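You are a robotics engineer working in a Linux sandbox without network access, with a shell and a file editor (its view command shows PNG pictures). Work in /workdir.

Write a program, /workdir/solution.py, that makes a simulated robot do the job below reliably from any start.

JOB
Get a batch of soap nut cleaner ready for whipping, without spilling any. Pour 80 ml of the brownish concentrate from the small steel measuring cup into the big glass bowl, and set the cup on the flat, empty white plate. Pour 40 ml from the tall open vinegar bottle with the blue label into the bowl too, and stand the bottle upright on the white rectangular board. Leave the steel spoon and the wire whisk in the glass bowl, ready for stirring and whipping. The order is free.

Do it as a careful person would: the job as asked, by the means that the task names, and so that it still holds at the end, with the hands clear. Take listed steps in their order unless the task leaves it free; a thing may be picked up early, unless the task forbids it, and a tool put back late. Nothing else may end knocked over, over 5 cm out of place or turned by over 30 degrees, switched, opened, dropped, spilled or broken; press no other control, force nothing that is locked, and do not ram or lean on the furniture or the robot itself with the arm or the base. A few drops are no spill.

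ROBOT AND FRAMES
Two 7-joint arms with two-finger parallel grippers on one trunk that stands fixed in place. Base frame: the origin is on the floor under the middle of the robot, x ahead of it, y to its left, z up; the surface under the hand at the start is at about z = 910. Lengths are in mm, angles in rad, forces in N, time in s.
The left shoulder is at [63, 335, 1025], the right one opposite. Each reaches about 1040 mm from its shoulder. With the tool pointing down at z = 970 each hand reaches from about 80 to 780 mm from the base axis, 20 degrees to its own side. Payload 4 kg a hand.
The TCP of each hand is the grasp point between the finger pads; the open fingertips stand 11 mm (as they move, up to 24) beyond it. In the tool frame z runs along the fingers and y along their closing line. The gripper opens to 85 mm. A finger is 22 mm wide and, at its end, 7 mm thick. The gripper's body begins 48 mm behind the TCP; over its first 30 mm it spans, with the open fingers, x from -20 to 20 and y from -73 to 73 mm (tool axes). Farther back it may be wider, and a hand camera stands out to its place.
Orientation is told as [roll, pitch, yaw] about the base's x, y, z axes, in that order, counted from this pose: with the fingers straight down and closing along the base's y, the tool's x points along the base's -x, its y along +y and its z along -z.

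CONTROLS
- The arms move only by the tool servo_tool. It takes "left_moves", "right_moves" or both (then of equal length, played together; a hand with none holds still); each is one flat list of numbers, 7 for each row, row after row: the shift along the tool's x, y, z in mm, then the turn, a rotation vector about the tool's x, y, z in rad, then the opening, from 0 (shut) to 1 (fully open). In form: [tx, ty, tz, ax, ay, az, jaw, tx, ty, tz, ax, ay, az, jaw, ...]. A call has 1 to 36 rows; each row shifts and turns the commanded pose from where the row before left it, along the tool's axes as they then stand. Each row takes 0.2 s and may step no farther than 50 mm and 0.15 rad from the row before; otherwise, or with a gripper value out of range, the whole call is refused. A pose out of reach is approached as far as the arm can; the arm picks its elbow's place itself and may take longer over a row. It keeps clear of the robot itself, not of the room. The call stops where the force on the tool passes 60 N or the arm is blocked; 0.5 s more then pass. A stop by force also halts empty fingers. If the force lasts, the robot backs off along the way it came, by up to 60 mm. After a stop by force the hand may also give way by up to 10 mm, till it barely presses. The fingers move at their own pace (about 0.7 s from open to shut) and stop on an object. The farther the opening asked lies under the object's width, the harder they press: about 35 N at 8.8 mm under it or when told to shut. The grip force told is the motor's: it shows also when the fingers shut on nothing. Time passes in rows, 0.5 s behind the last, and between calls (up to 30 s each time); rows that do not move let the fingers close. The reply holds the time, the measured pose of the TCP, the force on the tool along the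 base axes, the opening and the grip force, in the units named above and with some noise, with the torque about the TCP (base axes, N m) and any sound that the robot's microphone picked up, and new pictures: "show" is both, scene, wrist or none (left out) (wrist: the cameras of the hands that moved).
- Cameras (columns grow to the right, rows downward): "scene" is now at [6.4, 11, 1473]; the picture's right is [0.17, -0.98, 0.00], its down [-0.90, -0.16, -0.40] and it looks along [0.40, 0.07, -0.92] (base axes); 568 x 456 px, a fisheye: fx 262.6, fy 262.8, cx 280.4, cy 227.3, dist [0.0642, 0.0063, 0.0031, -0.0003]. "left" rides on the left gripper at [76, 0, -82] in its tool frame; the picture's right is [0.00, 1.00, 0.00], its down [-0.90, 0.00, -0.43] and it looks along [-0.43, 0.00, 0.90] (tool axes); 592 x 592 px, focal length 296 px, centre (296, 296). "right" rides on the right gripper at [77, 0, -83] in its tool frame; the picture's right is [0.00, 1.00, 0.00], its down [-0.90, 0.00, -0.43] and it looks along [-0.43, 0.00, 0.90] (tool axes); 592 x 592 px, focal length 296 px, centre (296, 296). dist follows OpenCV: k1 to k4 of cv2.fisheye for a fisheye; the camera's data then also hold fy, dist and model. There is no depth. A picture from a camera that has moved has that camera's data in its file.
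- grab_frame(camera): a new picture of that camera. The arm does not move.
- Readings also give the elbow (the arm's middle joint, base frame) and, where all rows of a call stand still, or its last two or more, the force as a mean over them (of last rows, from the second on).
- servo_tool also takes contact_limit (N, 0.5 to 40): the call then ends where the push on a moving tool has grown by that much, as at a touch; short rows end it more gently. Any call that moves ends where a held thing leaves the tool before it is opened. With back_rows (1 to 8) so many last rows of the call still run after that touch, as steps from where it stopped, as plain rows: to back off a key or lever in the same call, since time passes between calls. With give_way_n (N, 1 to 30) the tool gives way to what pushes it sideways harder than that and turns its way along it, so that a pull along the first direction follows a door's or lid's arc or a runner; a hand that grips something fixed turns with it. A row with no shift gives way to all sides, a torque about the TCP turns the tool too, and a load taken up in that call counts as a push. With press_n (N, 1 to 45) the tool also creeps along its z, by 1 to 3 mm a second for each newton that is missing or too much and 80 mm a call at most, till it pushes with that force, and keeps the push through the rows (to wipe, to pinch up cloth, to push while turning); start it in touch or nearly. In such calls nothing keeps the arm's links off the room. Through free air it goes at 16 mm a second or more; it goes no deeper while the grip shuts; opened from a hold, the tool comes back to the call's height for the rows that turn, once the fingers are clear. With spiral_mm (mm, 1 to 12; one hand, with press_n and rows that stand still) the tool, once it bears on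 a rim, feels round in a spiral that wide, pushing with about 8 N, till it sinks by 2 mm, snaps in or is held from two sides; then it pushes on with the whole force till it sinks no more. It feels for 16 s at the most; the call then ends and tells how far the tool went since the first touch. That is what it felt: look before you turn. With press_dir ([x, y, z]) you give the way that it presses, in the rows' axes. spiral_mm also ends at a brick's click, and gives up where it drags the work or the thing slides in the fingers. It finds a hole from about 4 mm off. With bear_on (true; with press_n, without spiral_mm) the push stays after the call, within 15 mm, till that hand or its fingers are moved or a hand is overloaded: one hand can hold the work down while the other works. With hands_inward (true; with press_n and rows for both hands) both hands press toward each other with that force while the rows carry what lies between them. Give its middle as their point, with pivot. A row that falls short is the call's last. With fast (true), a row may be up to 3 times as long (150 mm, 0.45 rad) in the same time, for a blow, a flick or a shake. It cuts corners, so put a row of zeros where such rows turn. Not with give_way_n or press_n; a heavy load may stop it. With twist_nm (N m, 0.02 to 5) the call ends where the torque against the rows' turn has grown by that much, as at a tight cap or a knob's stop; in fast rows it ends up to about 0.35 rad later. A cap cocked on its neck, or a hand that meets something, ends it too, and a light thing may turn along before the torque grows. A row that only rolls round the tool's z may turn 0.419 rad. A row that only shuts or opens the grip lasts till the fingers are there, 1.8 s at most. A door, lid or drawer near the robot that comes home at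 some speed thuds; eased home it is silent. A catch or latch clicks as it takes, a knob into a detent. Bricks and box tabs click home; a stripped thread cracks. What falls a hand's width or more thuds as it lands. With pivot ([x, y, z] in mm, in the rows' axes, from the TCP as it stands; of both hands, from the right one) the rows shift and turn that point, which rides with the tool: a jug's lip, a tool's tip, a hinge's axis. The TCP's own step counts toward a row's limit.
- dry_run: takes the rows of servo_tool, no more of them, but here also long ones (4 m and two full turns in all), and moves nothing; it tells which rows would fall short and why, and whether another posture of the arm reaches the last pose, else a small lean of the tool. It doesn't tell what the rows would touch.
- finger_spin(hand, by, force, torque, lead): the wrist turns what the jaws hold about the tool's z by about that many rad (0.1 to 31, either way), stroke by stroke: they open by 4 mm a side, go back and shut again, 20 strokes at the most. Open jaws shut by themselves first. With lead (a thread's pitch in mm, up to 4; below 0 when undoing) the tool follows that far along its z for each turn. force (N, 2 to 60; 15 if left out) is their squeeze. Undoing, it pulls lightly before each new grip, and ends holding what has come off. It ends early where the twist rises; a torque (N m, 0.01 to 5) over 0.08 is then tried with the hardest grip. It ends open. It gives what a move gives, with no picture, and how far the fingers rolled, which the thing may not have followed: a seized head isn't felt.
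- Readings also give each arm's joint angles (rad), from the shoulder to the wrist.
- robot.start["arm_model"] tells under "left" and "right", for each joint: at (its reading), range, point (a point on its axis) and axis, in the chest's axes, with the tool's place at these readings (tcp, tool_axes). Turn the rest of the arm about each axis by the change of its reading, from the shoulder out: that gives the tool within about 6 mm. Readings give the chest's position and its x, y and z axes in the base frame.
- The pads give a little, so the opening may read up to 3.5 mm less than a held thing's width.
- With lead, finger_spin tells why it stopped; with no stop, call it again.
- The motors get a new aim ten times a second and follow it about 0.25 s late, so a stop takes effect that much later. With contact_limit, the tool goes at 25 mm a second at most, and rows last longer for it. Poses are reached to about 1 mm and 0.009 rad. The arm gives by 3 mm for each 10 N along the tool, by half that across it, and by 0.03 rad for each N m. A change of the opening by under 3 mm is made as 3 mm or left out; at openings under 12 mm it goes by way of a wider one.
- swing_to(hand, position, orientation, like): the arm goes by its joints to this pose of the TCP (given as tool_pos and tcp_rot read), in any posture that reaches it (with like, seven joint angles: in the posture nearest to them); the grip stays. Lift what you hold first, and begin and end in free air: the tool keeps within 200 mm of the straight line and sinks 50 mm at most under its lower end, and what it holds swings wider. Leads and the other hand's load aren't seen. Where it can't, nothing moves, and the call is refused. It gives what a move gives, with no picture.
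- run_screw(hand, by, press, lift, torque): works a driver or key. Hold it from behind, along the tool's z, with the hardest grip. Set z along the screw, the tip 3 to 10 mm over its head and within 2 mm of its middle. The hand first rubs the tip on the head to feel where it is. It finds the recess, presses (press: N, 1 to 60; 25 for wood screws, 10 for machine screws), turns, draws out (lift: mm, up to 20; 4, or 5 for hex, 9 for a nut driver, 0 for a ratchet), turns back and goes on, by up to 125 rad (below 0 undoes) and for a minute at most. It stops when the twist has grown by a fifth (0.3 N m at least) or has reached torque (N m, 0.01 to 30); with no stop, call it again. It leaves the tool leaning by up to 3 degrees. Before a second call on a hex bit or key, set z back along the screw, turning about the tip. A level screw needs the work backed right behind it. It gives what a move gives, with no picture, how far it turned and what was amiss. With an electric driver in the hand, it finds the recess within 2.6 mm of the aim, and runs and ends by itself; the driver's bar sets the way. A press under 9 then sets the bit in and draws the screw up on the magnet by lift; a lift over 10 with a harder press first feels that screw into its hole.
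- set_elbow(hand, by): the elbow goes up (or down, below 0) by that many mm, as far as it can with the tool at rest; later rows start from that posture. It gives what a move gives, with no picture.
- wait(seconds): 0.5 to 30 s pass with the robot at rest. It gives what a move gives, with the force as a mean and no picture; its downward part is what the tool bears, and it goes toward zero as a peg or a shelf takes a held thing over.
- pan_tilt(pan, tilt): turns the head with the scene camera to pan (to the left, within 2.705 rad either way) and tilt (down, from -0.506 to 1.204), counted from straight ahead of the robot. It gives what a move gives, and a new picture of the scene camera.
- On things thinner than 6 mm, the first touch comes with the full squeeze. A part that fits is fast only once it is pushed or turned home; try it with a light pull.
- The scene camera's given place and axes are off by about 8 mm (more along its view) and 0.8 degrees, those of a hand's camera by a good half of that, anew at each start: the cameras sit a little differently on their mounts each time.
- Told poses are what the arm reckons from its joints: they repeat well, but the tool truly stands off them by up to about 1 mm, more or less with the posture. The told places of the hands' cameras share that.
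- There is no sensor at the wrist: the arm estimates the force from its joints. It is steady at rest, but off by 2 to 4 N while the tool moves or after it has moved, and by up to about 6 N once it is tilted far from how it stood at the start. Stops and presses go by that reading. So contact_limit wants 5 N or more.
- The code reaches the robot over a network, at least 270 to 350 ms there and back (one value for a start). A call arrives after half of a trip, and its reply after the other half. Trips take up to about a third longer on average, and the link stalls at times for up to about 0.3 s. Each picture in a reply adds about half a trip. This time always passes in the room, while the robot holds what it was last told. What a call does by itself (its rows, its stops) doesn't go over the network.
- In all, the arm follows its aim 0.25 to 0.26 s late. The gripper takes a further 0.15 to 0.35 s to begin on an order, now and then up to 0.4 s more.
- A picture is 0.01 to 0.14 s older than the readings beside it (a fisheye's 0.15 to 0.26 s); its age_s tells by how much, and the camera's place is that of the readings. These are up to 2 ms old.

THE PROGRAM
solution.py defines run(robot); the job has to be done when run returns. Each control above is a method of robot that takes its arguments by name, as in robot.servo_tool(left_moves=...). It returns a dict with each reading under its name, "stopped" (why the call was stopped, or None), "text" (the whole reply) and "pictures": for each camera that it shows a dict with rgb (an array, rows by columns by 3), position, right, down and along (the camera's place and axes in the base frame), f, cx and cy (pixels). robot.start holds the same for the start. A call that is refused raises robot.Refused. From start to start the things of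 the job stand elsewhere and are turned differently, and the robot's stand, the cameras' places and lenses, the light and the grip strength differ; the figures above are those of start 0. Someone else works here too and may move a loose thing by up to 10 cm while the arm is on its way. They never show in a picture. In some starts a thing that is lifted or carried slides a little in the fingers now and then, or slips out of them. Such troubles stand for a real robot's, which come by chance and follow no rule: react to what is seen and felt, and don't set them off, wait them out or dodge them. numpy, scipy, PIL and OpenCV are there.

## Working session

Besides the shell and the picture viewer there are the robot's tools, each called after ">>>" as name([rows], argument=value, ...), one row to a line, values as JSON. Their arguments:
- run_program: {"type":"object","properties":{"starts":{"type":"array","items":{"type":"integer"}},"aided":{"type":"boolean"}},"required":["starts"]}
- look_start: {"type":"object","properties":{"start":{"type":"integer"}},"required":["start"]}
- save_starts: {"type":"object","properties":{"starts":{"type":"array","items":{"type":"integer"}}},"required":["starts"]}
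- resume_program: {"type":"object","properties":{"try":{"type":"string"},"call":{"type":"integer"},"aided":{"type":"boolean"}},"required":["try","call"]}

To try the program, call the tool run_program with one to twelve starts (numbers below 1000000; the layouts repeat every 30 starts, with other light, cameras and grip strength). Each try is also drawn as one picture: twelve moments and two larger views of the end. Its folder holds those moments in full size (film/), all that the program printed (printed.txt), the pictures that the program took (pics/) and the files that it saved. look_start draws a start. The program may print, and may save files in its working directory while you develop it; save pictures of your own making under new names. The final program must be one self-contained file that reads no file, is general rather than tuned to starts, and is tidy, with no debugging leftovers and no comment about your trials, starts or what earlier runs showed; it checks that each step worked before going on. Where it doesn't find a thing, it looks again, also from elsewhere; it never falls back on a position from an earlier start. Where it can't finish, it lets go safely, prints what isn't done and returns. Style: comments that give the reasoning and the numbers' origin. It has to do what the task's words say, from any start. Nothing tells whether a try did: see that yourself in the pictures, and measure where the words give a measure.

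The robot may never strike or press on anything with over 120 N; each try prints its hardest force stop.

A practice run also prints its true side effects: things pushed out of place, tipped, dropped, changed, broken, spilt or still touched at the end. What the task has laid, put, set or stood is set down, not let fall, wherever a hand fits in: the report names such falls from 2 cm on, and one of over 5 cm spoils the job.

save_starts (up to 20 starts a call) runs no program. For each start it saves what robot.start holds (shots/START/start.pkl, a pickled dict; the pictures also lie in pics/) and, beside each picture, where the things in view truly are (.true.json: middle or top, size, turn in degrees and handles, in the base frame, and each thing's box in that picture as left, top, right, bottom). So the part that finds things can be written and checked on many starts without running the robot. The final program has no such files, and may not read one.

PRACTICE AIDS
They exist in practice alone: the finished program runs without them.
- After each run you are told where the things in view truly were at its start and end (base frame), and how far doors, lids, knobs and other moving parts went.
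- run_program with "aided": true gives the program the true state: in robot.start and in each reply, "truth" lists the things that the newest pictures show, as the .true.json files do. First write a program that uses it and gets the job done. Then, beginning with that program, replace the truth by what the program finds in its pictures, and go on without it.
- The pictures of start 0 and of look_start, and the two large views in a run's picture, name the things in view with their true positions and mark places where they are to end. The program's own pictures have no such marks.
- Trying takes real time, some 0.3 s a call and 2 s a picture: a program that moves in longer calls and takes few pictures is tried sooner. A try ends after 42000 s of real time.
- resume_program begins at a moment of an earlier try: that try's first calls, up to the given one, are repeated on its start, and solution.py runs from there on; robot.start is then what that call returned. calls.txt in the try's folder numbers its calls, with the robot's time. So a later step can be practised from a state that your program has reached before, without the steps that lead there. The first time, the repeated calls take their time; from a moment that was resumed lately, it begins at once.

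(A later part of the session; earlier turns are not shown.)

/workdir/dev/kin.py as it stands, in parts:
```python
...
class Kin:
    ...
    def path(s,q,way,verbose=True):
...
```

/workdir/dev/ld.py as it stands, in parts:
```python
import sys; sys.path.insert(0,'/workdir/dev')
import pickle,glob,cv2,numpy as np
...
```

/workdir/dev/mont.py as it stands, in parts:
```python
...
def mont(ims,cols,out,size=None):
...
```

View /workdir/runs/017_start139/film.png

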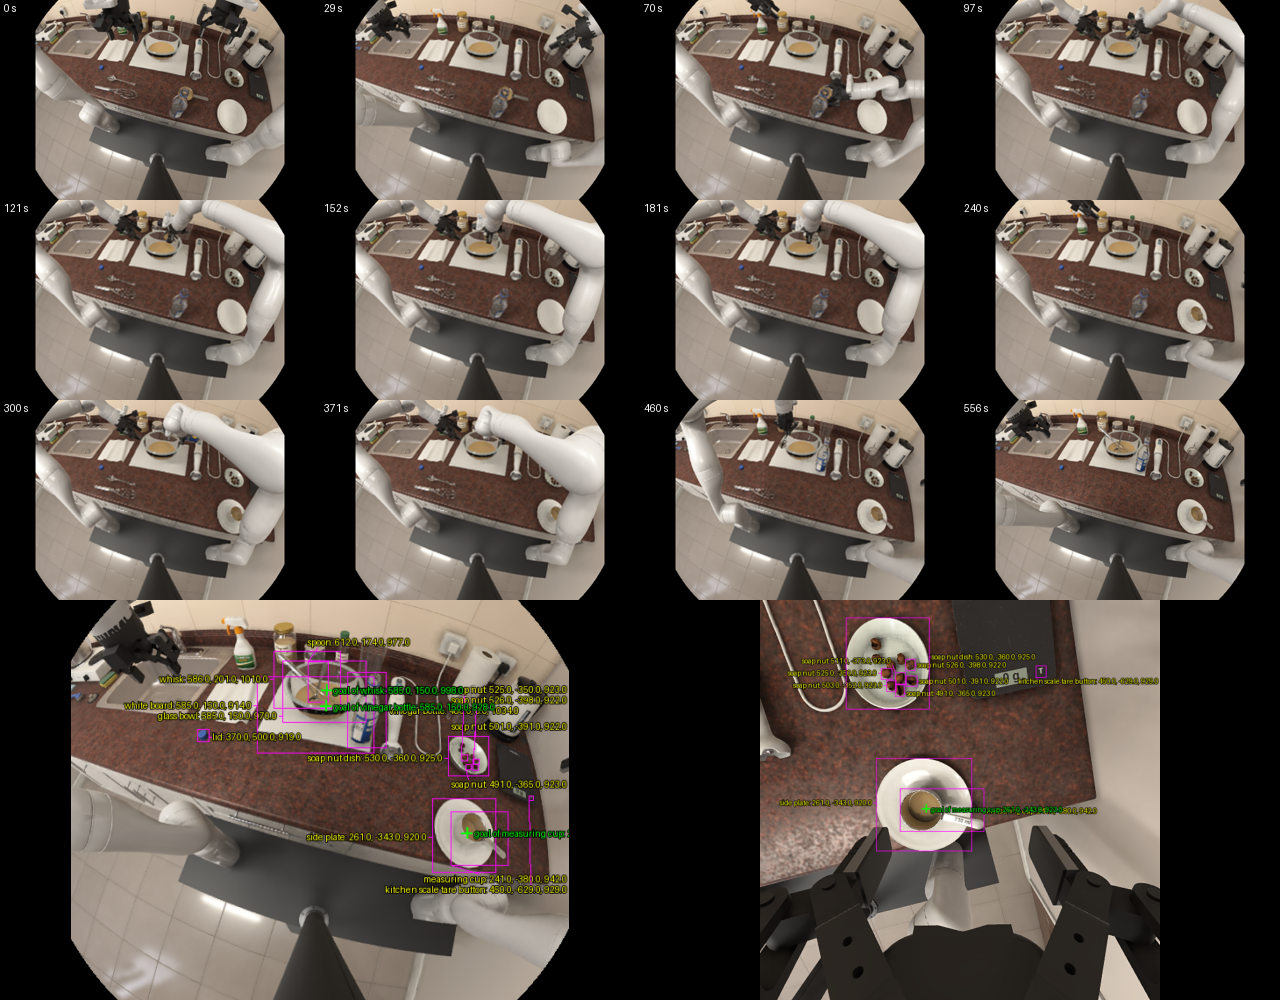

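```bash
cd /workdir && ls runs/017_start139/film && cat dev/mont.py && ls runs/017_start139/pics | tail -4
```

```text
00_0s.png
01_29s.png
02_70s.png
03_97s.png
04_121s.png
05_152s.png
06_181s.png
07_240s.png
08_300s.png
09_371s.png
10_460s.png
11_556s.png
import cv2,numpy as np,sys
def mont(ims,cols,out,size=None):
    ims=[cv2.imread(i) if isinstance(i,str) else i for i in ims]
    if size: ims=[cv2.resize(i,size,interpolation=cv2.INTER_AREA if size[0]<i.shape[1] else cv2.INTER_CUBIC) for i in ims]
    h=max(i.shape[0] for i in ims); w=max(i.shape[1] for i in ims)
    rows=(len(ims)+cols-1)//cols
    M=np.zeros((rows*h,cols*w,3),np.uint8)
    for k,i in enumerate(ims):
        if i.ndim==2: i=cv2.cvtColor(i,cv2.COLOR_GRAY2BGR)
        M[k//cols*h:k//cols*h+i.shape[0],k%cols*w:k%cols*w+i.shape[1]]=i
    cv2.imwrite(out,M)
if __name__=='__main__':
    mont(sys.argv[3:],int(sys.argv[2]),sys.argv[1])
399_left.json
399_left.png
400_left.json
400_left.png
```

```bash
cd /workdir && cmp solution.py dev/sol_017.py && cat > dev/ends.py <<'E'
import sys,glob; sys.path.insert(0,'/workdir/dev')
from ld import *
ims=[]
for d in sorted(glob.glob(f'/workdir/runs/{sys.argv[1]}_start*')):
    f=sorted(glob.glob(d+'/pics/*_left.png'),key=lambda f:int(os.path.basename(f).split('_')[0]))[-1]
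    im=cv2.imread(f)[60:460,96:496].copy(); cv2.putText(im,d.split('start')[1],(5,25),0,.8,(0,255,0),2); ims.append(im)
mont(ims,3,'/workdir/v/ends_%s.png'%sys.argv[1])
E
python dev/ends.py 017; for s in 139 112 113 114 115 116; do echo $s $(grep -ci "left the\|slip\|thud" runs/017_start$s/calls.txt); done; tail -3 runs/017_start112/calls.txt | cut -c1-200
```

```text
139 0
112 0
113 0
114 0
115 0
116 0
362 579.5 s grab_frame
363 581.0 s servo_tool
364 587.2 s swing_to
```

View /workdir/v/ends_017.png

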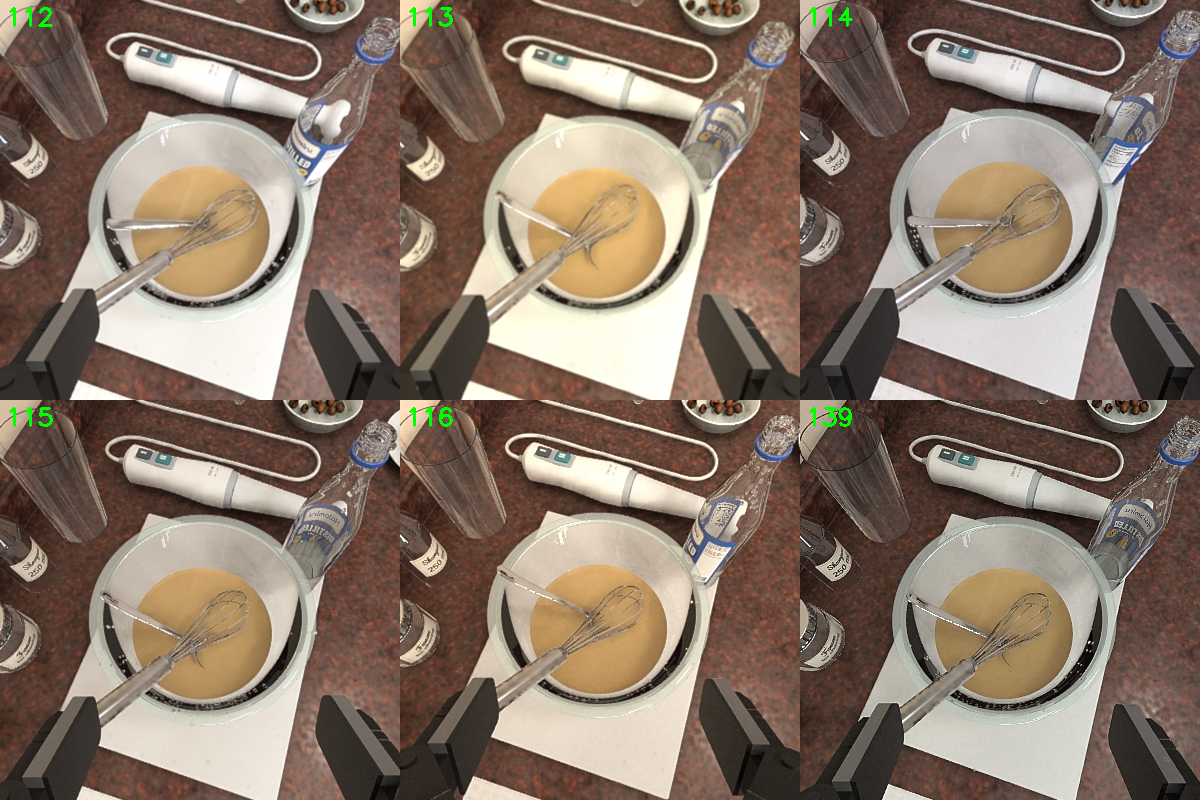

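>>> run_program(starts=[117,118,119,122,123,140])

```text
start 117: the program ran to its end; ended at 564 s after 355 calls; force stops 0; side effects: none; picture: runs/018_start117/film.png
truly, at the start (base frame, mm): measuring cup middle [400.0, -142.0, 936.0], turned -90.0 degrees; glass bowl middle [685.0, 100.0, 970.0], turned -90.0 degrees; side plate middle [347.0, -425.0, 920.0], turned -3.0 degrees; vinegar bottle middle [467.0, 213.0, 1026.0], turned -163.0 degrees; white board middle [685.0, 100.0, 914.0], turned -88.0 degrees; spoon middle [433.0, 290.0, 919.0], turned 0.0 degrees; whisk middle [330.0, 280.0, 937.0], turned -90.0 degrees; whipping disc middle [547.0, -143.0, 942.0], turned to -0.0 degrees (shut 0.0, open 360.0); blender foot middle [624.0, -143.0, 941.0], turned -90.0 degrees; lid middle [470.0, 450.0, 919.0], turned -90.0 degrees
truly, at the end (base frame, mm): measuring cup middle [317.0, -453.0, 942.0], turned -141.0 degrees; glass bowl middle [685.0, 100.0, 970.0], turned -90.0 degrees; side plate middle [347.0, -425.0, 920.0], turned -3.0 degrees; vinegar bottle middle [583.0, -44.0, 1034.0], turned -178.0 degrees; white board middle [685.0, 100.0, 914.0], turned -88.0 degrees; spoon middle [705.0, 109.0, 972.0], turned -149.0 degrees; whisk middle [688.0, 148.0, 1012.0], turned -117.0 degrees; lid middle [470.0, 450.0, 919.0], turned -90.0 degrees; soap nut middle [591.0, -415.0, 923.0], turned -90.0 degrees; soap nut middle [601.0, -441.0, 922.0], turned -90.0 degrees; soap nut middle [603.0, -402.0, 923.0], turned -90.0 degrees
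truly, parts that move: whipping disc turns from 0 (shut) to 360 (open) degrees: -0 at the start, -0 to -0 on the way, -0 at the end; spray bottle trigger turns from 0 (shut) to 20 (open) degrees: -0 at the start, -0 to -0 on the way, -0 at the end; top drawer slides from 0 (shut) to 635 (open) mm: 0 at the start, 0 to 0 on the way, 0 at the end; blender high speed button slides from 0 (shut) to 3 (open) mm: -0 at the start, -0 to -0 on the way, -0 at the end; blender low speed button slides from 0 (shut) to 3 (open) mm: -0 at the start, -0 to -0 on the way, -0 at the end; kitchen scale tare button slides from 0 (shut) to 2 (open) mm: -0 at the start, -0 to -0 on the way, -0 at the end; second drawer slides from 0 (shut) to 635 (open) mm: 0 at the start, 0 to 0 on the way, 0 at the end
Poured 80 ml from the cup.
Poured 39 ml from the bottle.

start 118: the program ran to its end; ended at 548 s after 333 calls; force stops 0; side effects: none; picture: runs/018_start118/film.png
truly, at the start (base frame, mm): measuring cup middle [400.0, -92.0, 936.0], turned -90.0 degrees; glass bowl middle [685.0, 150.0, 970.0], turned -90.0 degrees; side plate middle [406.0, -412.0, 920.0], turned 91.0 degrees; vinegar bottle middle [453.0, 263.0, 1026.0], turned 27.0 degrees; white board middle [685.0, 150.0, 914.0], turned -88.0 degrees; spoon middle [433.0, 340.0, 919.0], turned 0.0 degrees; whisk middle [330.0, 330.0, 937.0], turned -90.0 degrees; whipping disc middle [547.0, -93.0, 942.0], turned to -0.0 degrees (shut 0.0, open 360.0); blender foot middle [624.0, -93.0, 941.0], turned -90.0 degrees
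truly, at the end (base frame, mm): measuring cup middle [376.0, -438.0, 942.0], turned -140.0 degrees; glass bowl middle [685.0, 150.0, 970.0], turned -90.0 degrees; side plate middle [406.0, -412.0, 920.0], turned 91.0 degrees; vinegar bottle middle [579.0, 8.0, 1034.0], turned -3.0 degrees; white board middle [685.0, 150.0, 914.0], turned -88.0 degrees; spoon middle [713.0, 176.0, 977.0], turned 176.0 degrees; whisk middle [694.0, 196.0, 1010.0], turned -113.0 degrees; lid middle [470.0, 500.0, 919.0], turned -90.0 degrees; soap nut middle [591.0, -365.0, 923.0], turned -90.0 degrees; soap nut middle [601.0, -391.0, 922.0], turned -90.0 degrees
truly, parts that move: whipping disc turns from 0 (shut) to 360 (open) degrees: -0 at the start, -0 to -0 on the way, -0 at the end; spray bottle trigger turns from 0 (shut) to 20 (open) degrees: -0 at the start, -0 to -0 on the way, -0 at the end; top drawer slides from 0 (shut) to 635 (open) mm: 0 at the start, 0 to 0 on the way, 0 at the end; blender high speed button slides from 0 (shut) to 3 (open) mm: -0 at the start, -0 to -0 on the way, -0 at the end; blender low speed button slides from 0 (shut) to 3 (open) mm: -0 at the start, -0 to -0 on the way, -0 at the end; kitchen scale tare button slides from 0 (shut) to 2 (open) mm: -0 at the start, -0 to -0 on the way, -0 at the end; second drawer slides from 0 (shut) to 635 (open) mm: 0 at the start, 0 to 0 on the way, 0 at the end
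Poured 80 ml from the cup.
Poured 40 ml from the bottle.

start 119: the program ran to its end; ended at 596 s after 348 calls; force stops 0; side effects: none; picture: runs/018_start119/film.png
truly, at the start (base frame, mm): measuring cup middle [300.0, -192.0, 936.0], turned -90.0 degrees; glass bowl middle [585.0, 50.0, 970.0], turned -90.0 degrees; side plate middle [309.0, -442.0, 920.0], turned 75.0 degrees; vinegar bottle middle [378.0, 61.0, 1026.0], turned 130.0 degrees; white board middle [585.0, 50.0, 914.0], turned -88.0 degrees; spoon middle [333.0, 240.0, 919.0], turned 0.0 degrees; whisk middle [230.0, 230.0, 937.0], turned -90.0 degrees; whipping disc middle [447.0, -193.0, 942.0], turned to -0.0 degrees (shut 0.0, open 360.0); blender foot middle [524.0, -193.0, 941.0], turned -90.0 degrees; lid middle [370.0, 400.0, 919.0], turned -90.0 degrees; paper towel middle [555.0, 384.0, 914.0], its own corners [[435.0, 484.0, 910.0], [447.0, 273.0, 914.0], [672.0, 284.0, 911.0], [659.0, 503.0, 910.0]], 96% lying open
truly, at the end (base frame, mm): measuring cup middle [283.0, -474.0, 942.0], turned -130.0 degrees; glass bowl middle [585.0, 50.0, 970.0], turned -90.0 degrees; side plate middle [309.0, -442.0, 920.0], turned 75.0 degrees; vinegar bottle middle [481.0, -91.0, 1034.0], turned 114.0 degrees; white board middle [585.0, 50.0, 914.0], turned -88.0 degrees; spoon middle [607.0, 63.0, 972.0], turned -177.0 degrees; whisk middle [587.0, 101.0, 1007.0], turned -114.0 degrees; lid middle [370.0, 400.0, 919.0], turned -90.0 degrees; soap nut middle [491.0, -465.0, 923.0], turned -90.0 degrees; soap nut middle [503.0, -452.0, 923.0], turned -90.0 degrees; soap nut middle [501.0, -491.0, 922.0], turned -90.0 degrees; soap nut middle [511.0, -473.0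, 923.0], turned -90.0 degrees; soap nut middle [525.0, -450.0, 923.0], turned -90.0 degrees; soap nut dish middle [530.0, -460.0, 925.0], turned -90.0 degrees; soap nut middle [536.0, -463.0, 923.0], turned -90.0 degrees; soap nut middle [526.0, -498.0, 922.0], turned -90.0 degrees
truly, parts that move: whipping disc turns from 0 (shut) to 360 (open) degrees: -0 at the start, -0 to -0 on the way, -0 at the end; blender high speed button slides from 0 (shut) to 3 (open) mm: -0 at the start, -0 to -0 on the way, -0 at the end; blender low speed button slides from 0 (shut) to 3 (open) mm: -0 at the start, -0 to -0 on the way, -0 at the end; top drawer slides from 0 (shut) to 635 (open) mm: 0 at the start, 0 to 0 on the way, 0 at the end; spray bottle trigger turns from 0 (shut) to 20 (open) degrees: -0 at the start, -0 to -0 on the way, -0 at the end; second drawer slides from 0 (shut) to 635 (open) mm: 0 at the start, 0 to 0 on the way, 0 at the end
Poured 79 ml from the cup.
Poured 39 ml from the bottle.
Trouble: the left arm ended 342 mm short (stopped in row 6 (left hand): the held thing left the tool; the commanded pose is now the measured one).

start 122: the program ran to its end; ended at 536 s after 322 calls; force stops 0; side effects: none; picture: runs/018_start122/film.png
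truly, at the start (base frame, mm): measuring cup middle [400.0, -92.0, 936.0], turned -90.0 degrees; glass bowl middle [685.0, 150.0, 970.0], turned -90.0 degrees; side plate middle [364.0, -453.0, 920.0], turned -105.0 degrees; vinegar bottle middle [394.0, 289.0, 1026.0], turned -109.0 degrees; white board middle [685.0, 150.0, 914.0], turned -88.0 degrees; spoon middle [484.0, 343.0, 919.0], turned 82.0 degrees; whisk middle [337.0, 493.0, 937.0], turned -85.0 degrees; whipping disc middle [547.0, -93.0, 942.0], turned to -0.0 degrees (shut 0.0, open 360.0); lid middle [470.0, 500.0, 919.0], turned -90.0 degrees; blender foot middle [624.0, -93.0, 941.0], turned -90.0 degrees
truly, at the end (base frame, mm): measuring cup middle [329.0, -474.0, 942.0], turned -150.0 degrees; glass bowl middle [685.0, 150.0, 970.0], turned -90.0 degrees; side plate middle [364.0, -453.0, 920.0], turned -105.0 degrees; vinegar bottle middle [582.0, 9.0, 1034.0], turned -140.0 degrees; white board middle [685.0, 150.0, 914.0], turned -88.0 degrees; spoon middle [709.0, 167.0, 974.0], turned 180.0 degrees; whisk middle [688.0, 200.0, 1010.0], turned -116.0 degrees; lid middle [470.0, 500.0, 919.0], turned -90.0 degrees; soap nut middle [591.0, -365.0, 923.0], turned -90.0 degrees; soap nut middle [601.0, -391.0, 922.0], turned -90.0 degrees
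truly, parts that move: whipping disc turns from 0 (shut) to 360 (open) degrees: -0 at the start, -0 to -0 on the way, -0 at the end; spray bottle trigger turns from 0 (shut) to 20 (open) degrees: -0 at the start, -0 to -0 on the way, -0 at the end; top drawer slides from 0 (shut) to 635 (open) mm: 0 at the start, 0 to 0 on the way, 0 at the end; blender high speed button slides from 0 (shut) to 3 (open) mm: -0 at the start, -0 to -0 on the way, -0 at the end; blender low speed button slides from 0 (shut) to 3 (open) mm: -0 at the start, -0 to -0 on the way, -0 at the end; kitchen scale tare button slides from 0 (shut) to 2 (open) mm: -0 at the start, -0 to -0 on the way, -0 at the end; second drawer slides from 0 (shut) to 635 (open) mm: 0 at the start, 0 to 0 on the way, 0 at the end
Poured 80 ml from the cup.
Poured 39 ml from the bottle.

start 123: the program ran to its end; ended at 512 s after 332 calls; force stops 0; side effects: none; picture: runs/018_start123/film.png
truly, at the start (base frame, mm): measuring cup middle [350.0, -142.0, 936.0], turned -90.0 degrees; glass bowl middle [635.0, 100.0, 970.0], turned -90.0 degrees; side plate middle [350.0, -280.0, 920.0], turned -90.0 degrees; vinegar bottle middle [288.0, 207.0, 1026.0], turned 117.0 degrees; white board middle [635.0, 100.0, 914.0], turned -88.0 degrees; spoon middle [426.0, 225.0, 919.0], turned -89.0 degrees; whisk middle [300.0, 434.0, 937.0], turned 113.0 degrees; whipping disc middle [497.0, -143.0, 942.0], turned to -0.0 degrees (shut 0.0, open 360.0); blender foot middle [574.0, -143.0, 941.0], turned -90.0 degrees; lid middle [420.0, 450.0, 919.0], turned -90.0 degrees
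truly, at the end (base frame, mm): measuring cup middle [331.0, -317.0, 942.0], turned -120.0 degrees; glass bowl middle [635.0, 100.0, 970.0], turned -90.0 degrees; side plate middle [350.0, -280.0, 920.0], turned -90.0 degrees; vinegar bottle middle [533.0, -38.0, 1034.0], turned 88.0 degrees; white board middle [635.0, 100.0, 914.0], turned -88.0 degrees; spoon middle [694.0, 98.0, 987.0], turned 179.0 degrees; whisk middle [643.0, 147.0, 1009.0], turned -110.0 degrees; lid middle [420.0, 450.0, 919.0], turned -90.0 degrees; soap nut middle [541.0, -415.0, 923.0], turned -90.0 degrees; soap nut middle [551.0, -441.0, 922.0], turned -90.0 degrees; soap nut middle [553.0, -402.0, 923.0], turned -90.0 degrees; soap nut middle [561.0, -423.0, 923.0], turned -90.0 degrees; soap nut middle [575.0, -400.0, 923.0], turned -90.0 degrees; soap nut middle [576.0, -448.0, 922.0], turned -90.0 degrees; soap nut dish middle [580.0, -410.0, 925.0], turned -90.0 degrees; soap nut middle [586.0, -413.0, 923.0], turned -90.0 degrees
truly, parts that move: whipping disc turns from 0 (shut) to 360 (open) degrees: -0 at the start, -0 to -0 on the way, -0 at the end; top drawer slides from 0 (shut) to 635 (open) mm: 0 at the start, 0 to 0 on the way, 0 at the end; blender high speed button slides from 0 (shut) to 3 (open) mm: -0 at the start, -0 to -0 on the way, -0 at the end; blender low speed button slides from 0 (shut) to 3 (open) mm: -0 at the start, -0 to -0 on the way, -0 at the end; spray bottle trigger turns from 0 (shut) to 20 (open) degrees: -0 at the start, -0 to -0 on the way, -0 at the end; second drawer slides from 0 (shut) to 635 (open) mm: 0 at the start, 0 to 0 on the way, 0 at the end
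Poured 80 ml from the cup.
Poured 39 ml from the bottle.

start 140: the program ran to its end; ended at 614 s after 362 calls; force stops 0; side effects: none; picture: runs/018_start140/film.png
truly, at the start (base frame, mm): measuring cup middle [300.0, -192.0, 936.0], turned -90.0 degrees; glass bowl middle [585.0, 50.0, 970.0], turned -90.0 degrees; side plate middle [265.0, -430.0, 920.0], turned 23.0 degrees; vinegar bottle middle [390.0, 31.0, 1026.0], turned 90.0 degrees; white board middle [585.0, 50.0, 914.0], turned -88.0 degrees; spoon middle [353.0, 247.0, 919.0], turned 57.0 degrees; whisk middle [221.0, 181.0, 937.0], turned -81.0 degrees; whipping disc middle [447.0, -193.0, 942.0], turned to -0.0 degrees (shut 0.0, open 360.0); blender foot middle [524.0, -193.0, 941.0], turned -90.0 degrees; lid middle [370.0, 400.0, 919.0], turned -90.0 degrees
truly, at the end (base frame, mm): measuring cup middle [238.0, -461.0, 942.0], turned -130.0 degrees; glass bowl middle [585.0, 50.0, 970.0], turned -90.0 degrees; side plate middle [265.0, -430.0, 920.0], turned 23.0 degrees; vinegar bottle middle [484.0, -86.0, 1034.0], turned 79.0 degrees; white board middle [585.0, 50.0, 914.0], turned -88.0 degrees; spoon middle [614.0, 77.0, 978.0], turned 175.0 degrees; whisk middle [592.0, 98.0, 1009.0], turned -111.0 degrees; lid middle [370.0, 400.0, 919.0], turned -90.0 degrees; soap nut middle [491.0, -465.0, 923.0], turned -90.0 degrees; soap nut middle [503.0, -452.0, 923.0], turned -90.0 degrees; soap nut middle [501.0, -491.0, 922.0], turned -90.0 degrees; soap nut middle [511.0, -473.0, 923.0], turned -90.0 degrees; soap nut middle [525.0, -450.0, 923.0], turned -90.0 degrees; soap nut dish middle [530.0, -460.0, 925.0], turned -90.0 degrees; soap nut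 middle [536.0, -463.0, 923.0], turned -90.0 degrees; soap nut middle [526.0, -498.0, 922.0], turned -90.0 degrees
truly, parts that move: whipping disc turns from 0 (shut) to 360 (open) degrees: -0 at the start, -0 to -0 on the way, -0 at the end; blender high speed button slides from 0 (shut) to 3 (open) mm: -0 at the start, -0 to -0 on the way, -0 at the end; blender low speed button slides from 0 (shut) to 3 (open) mm: -0 at the start, -0 to -0 on the way, -0 at the end; top drawer slides from 0 (shut) to 635 (open) mm: 0 at the start, 0 to 0 on the way, 0 at the end; spray bottle trigger turns from 0 (shut) to 20 (open) degrees: -0 at the start, -0 to -0 on the way, -0 at the end; second drawer slides from 0 (shut) to 635 (open) mm: 0 at the start, 0 to 0 on the way, 0 at the end
Poured 79 ml from the cup.
Poured 40 ml from the bottle.
Trouble: the left arm has no safe way.
```

```bash
cd /workdir && cmp solution.py dev/sol_017.py && python dev/ends.py 018 && cat > dev/takes.py <<'E'
import sys; sys.path.insert(0,'/workdir/dev')
from ld import *
for d in sorted(glob.glob('/workdir/runs/01[78]_start*')):
    fs=sorted([f for f in glob.glob(d+'/pics/*.json') if 'true' not in f and 'scene' not in f],key=lambda f:int(os.path.basename(f).split('_')[0]))
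    R=[];Lf=[]
    for f in fs:
        p=json.load(open(f)); z=round(p['position'][2])
        if 'right' in os.path.basename(f): R.append(z)
        elif z<1180: Lf.append('%s:%d'%(os.path.basename(f)[:3],z))
    print(d[-3:],'R',len(R),R[3:],'\n    L',len(Lf),*Lf)
E
python dev/takes.py
```

```text
112 R 24 [1138, 1092, 1063, 1107, 1221, 1220, 1144, 1208, 1181, 1160, 1158, 1153, 1159, 1207, 1180, 1159, 1156, 1152, 1157, 1270, 1215] 
    L 10 356:1128 359:1056 361:1020 364:1065 366:1178 384:1128 387:1054 389:1018 392:1064 394:1176
113 R 18 [1137, 1092, 1062, 1107, 1220, 1220, 1144, 1207, 1180, 1159, 1157, 1152, 1158, 1271, 1215] 
    L 10 323:1128 327:1056 329:1020 332:1065 334:1178 352:1129 355:1056 358:1020 361:1065 363:1178
114 R 18 [1137, 1093, 1063, 1107, 1221, 1221, 1144, 1207, 1180, 1159, 1157, 1152, 1158, 1271, 1215] 
    L 10 348:1128 352:1055 354:1019 357:1064 359:1178 378:1129 381:1055 384:1019 387:1064 389:1177
115 R 18 [1137, 1092, 1062, 1107, 1221, 1221, 1145, 1207, 1181, 1159, 1158, 1152, 1158, 1270, 1214] 
    L 10 317:1128 320:1056 322:1020 325:1065 328:1178 346:1128 350:1054 352:1018 355:1063 357:1177
116 R 18 [1137, 1092, 1062, 1107, 1220, 1220, 1144, 1207, 1180, 1159, 1157, 1152, 1157, 1270, 1216] 
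    L 10 327:1129 330:1056 333:1020 336:1065 338:1178 357:1128 360:1055 363:1019 366:1064 368:1177
139 R 18 [1138, 1093, 1063, 1108, 1221, 1221, 1143, 1208, 1182, 1161, 1159, 1154, 1159, 1272, 1216] 
    L 10 348:1129 352:1055 354:1020 357:1065 359:1178 378:1128 381:1056 383:1020 387:1064 389:1178
117 R 18 [1138, 1093, 1063, 1108, 1222, 1222, 1144, 1207, 1180, 1159, 1158, 1153, 1158, 1271, 1214] 
    L 10 342:1127 345:1055 347:1018 350:1064 352:1176 373:1127 377:1053 379:1018 382:1063 384:1176
118 R 18 [1138, 1093, 1063, 1108, 1221, 1221, 1148, 1208, 1180, 1159, 1157, 1153, 1158, 1271, 1214] 
    L 10 320:1128 324:1056 326:1020 329:1065 331:1178 350:1128 353:1055 355:1019 358:1064 360:1178
119 R 18 [1138, 1092, 1062, 1107, 1220, 1220, 1144, 1207, 1180, 1159, 1157, 1152, 1158, 1271, 1214] 
    L 15 306:1128 309:1055 311:1019 314:1064 317:1177 336:1128 339:1055 341:1020 344:1063 346:1177 368:1129 371:1056 373:1020 376:1065 378:1178
122 R 18 [1137, 1093, 1064, 1108, 1222, 1222, 1146, 1207, 1180, 1159, 1157, 1152, 1157, 1271, 1217] 
    L 10 309:1129 312:1056 314:1021 317:1065 320:1178 338:1129 342:1055 344:1020 347:1064 349:1178
123 R 19 [1138, 1093, 1063, 1108, 1222, 1222, 1145, 1207, 1207, 1179, 1159, 1157, 1152, 1157, 1270, 1214] 
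    L 10 318:1128 321:1055 323:1019 326:1065 329:1178 347:1128 351:1055 353:1019 356:1064 358:1177
140 R 18 [1138, 1093, 1063, 1108, 1221, 1221, 1146, 1207, 1180, 1159, 1157, 1153, 1158, 1271, 1215] 
    L 15 321:1128 324:1056 326:1020 329:1064 332:1178 353:1129 357:1056 359:1020 362:1065 364:1178 383:1129 386:1056 388:1020 391:1064 393:1178
```

View /workdir/v/ends_018.png

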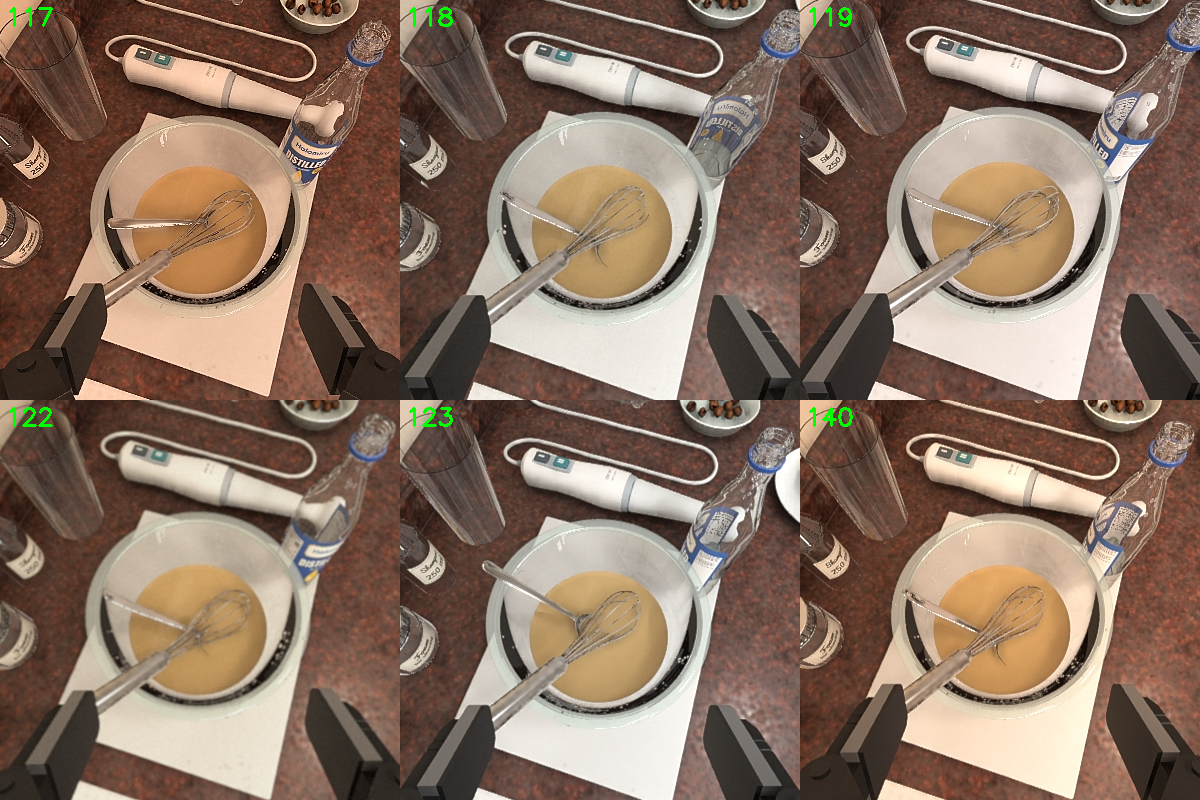

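```bash
cd /workdir && cat > dev/ev.py <<'E'
import sys; sys.path.insert(0,'/workdir/dev')
from ld import *
def R(d): return sorted(glob.glob(d+'/pics/*_right.png'),key=lambda f:int(os.path.basename(f).split('_')[0]))[3:]
fs=[R('runs/017_start112')[i] for i in(12,18)]+[R('runs/018_start123')[i] for i in(7,8)]
fs+=['runs/018_start119/pics/%d_left.png'%i for i in(306,336,346,368)]+['runs/018_start140/pics/%d_left.png'%i for i in(321,332,353,383)]
ims=[]
for f in fs:
    im=cv2.resize(cv2.imread(f),(330,330),interpolation=cv2.INTER_AREA); cv2.putText(im,f[14:17]+' '+os.path.basename(f)[:3],(5,320),0,.6,(0,255,0),2); ims.append(im)
mont(ims,4,'v/ev.png')
E
python dev/ev.py
```

```text
(no output)
```

View /workdir/v/ev.png

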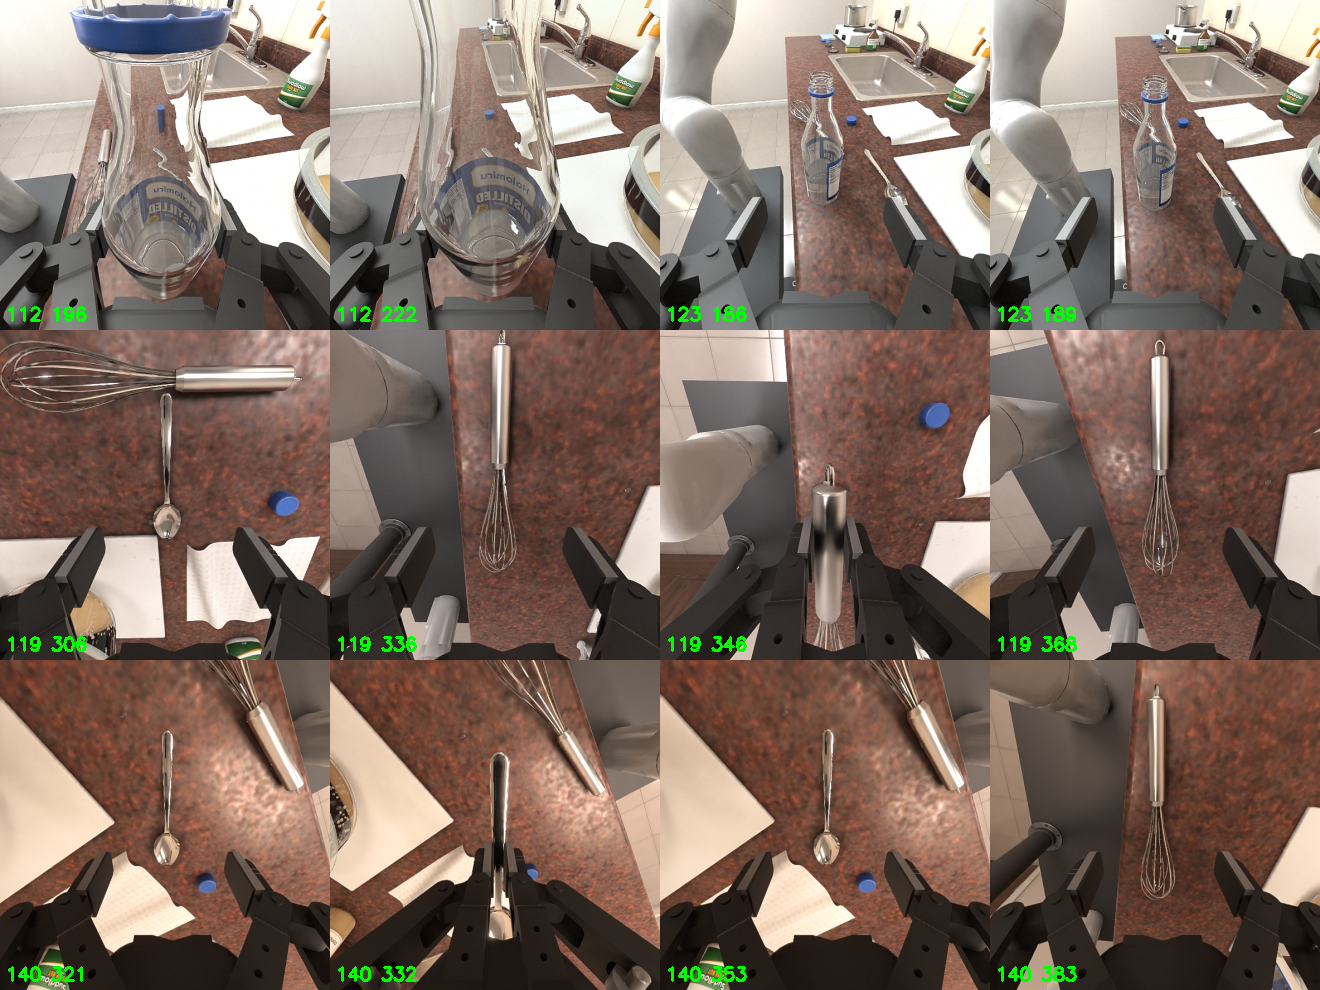

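```bash
cd /workdir && cmp solution.py dev/sol_017.py && echo same && grep -n "open(\|truth\|pickle\|dbg\|imwrite\|TODO" solution.py; grep -n "print(" solution.py; grep -n "^import\|^from" solution.py; grep -h Poured runs/01[78]_start*/printed.txt | sort | uniq -c
```

```text
same
1353:        print(f"Poured {self.poured[vessel]:.0f} ml from the {vessel.name}.")
1463:            print(f"Trouble: {trouble}.")
1478:        print(f"Not done: the {thing.name} is not in its place.")
1481:            print(f"Not done: only {job.poured[vessel]:.0f} of {vessel.amount} ml "
11:import itertools
12:from collections import namedtuple
14:import cv2
15:import numpy as np
16:from scipy import ndimage
17:from scipy.optimize import least_squares
18:from scipy.spatial.distance import cdist
19:from scipy.spatial.transform import Rotation
      8 Poured 39 ml from the bottle.
      3 Poured 40 ml from the bottle.
      1 Poured 42 ml from the bottle.
      5 Poured 79 ml from the cup.
      7 Poured 80 ml from the cup.
```

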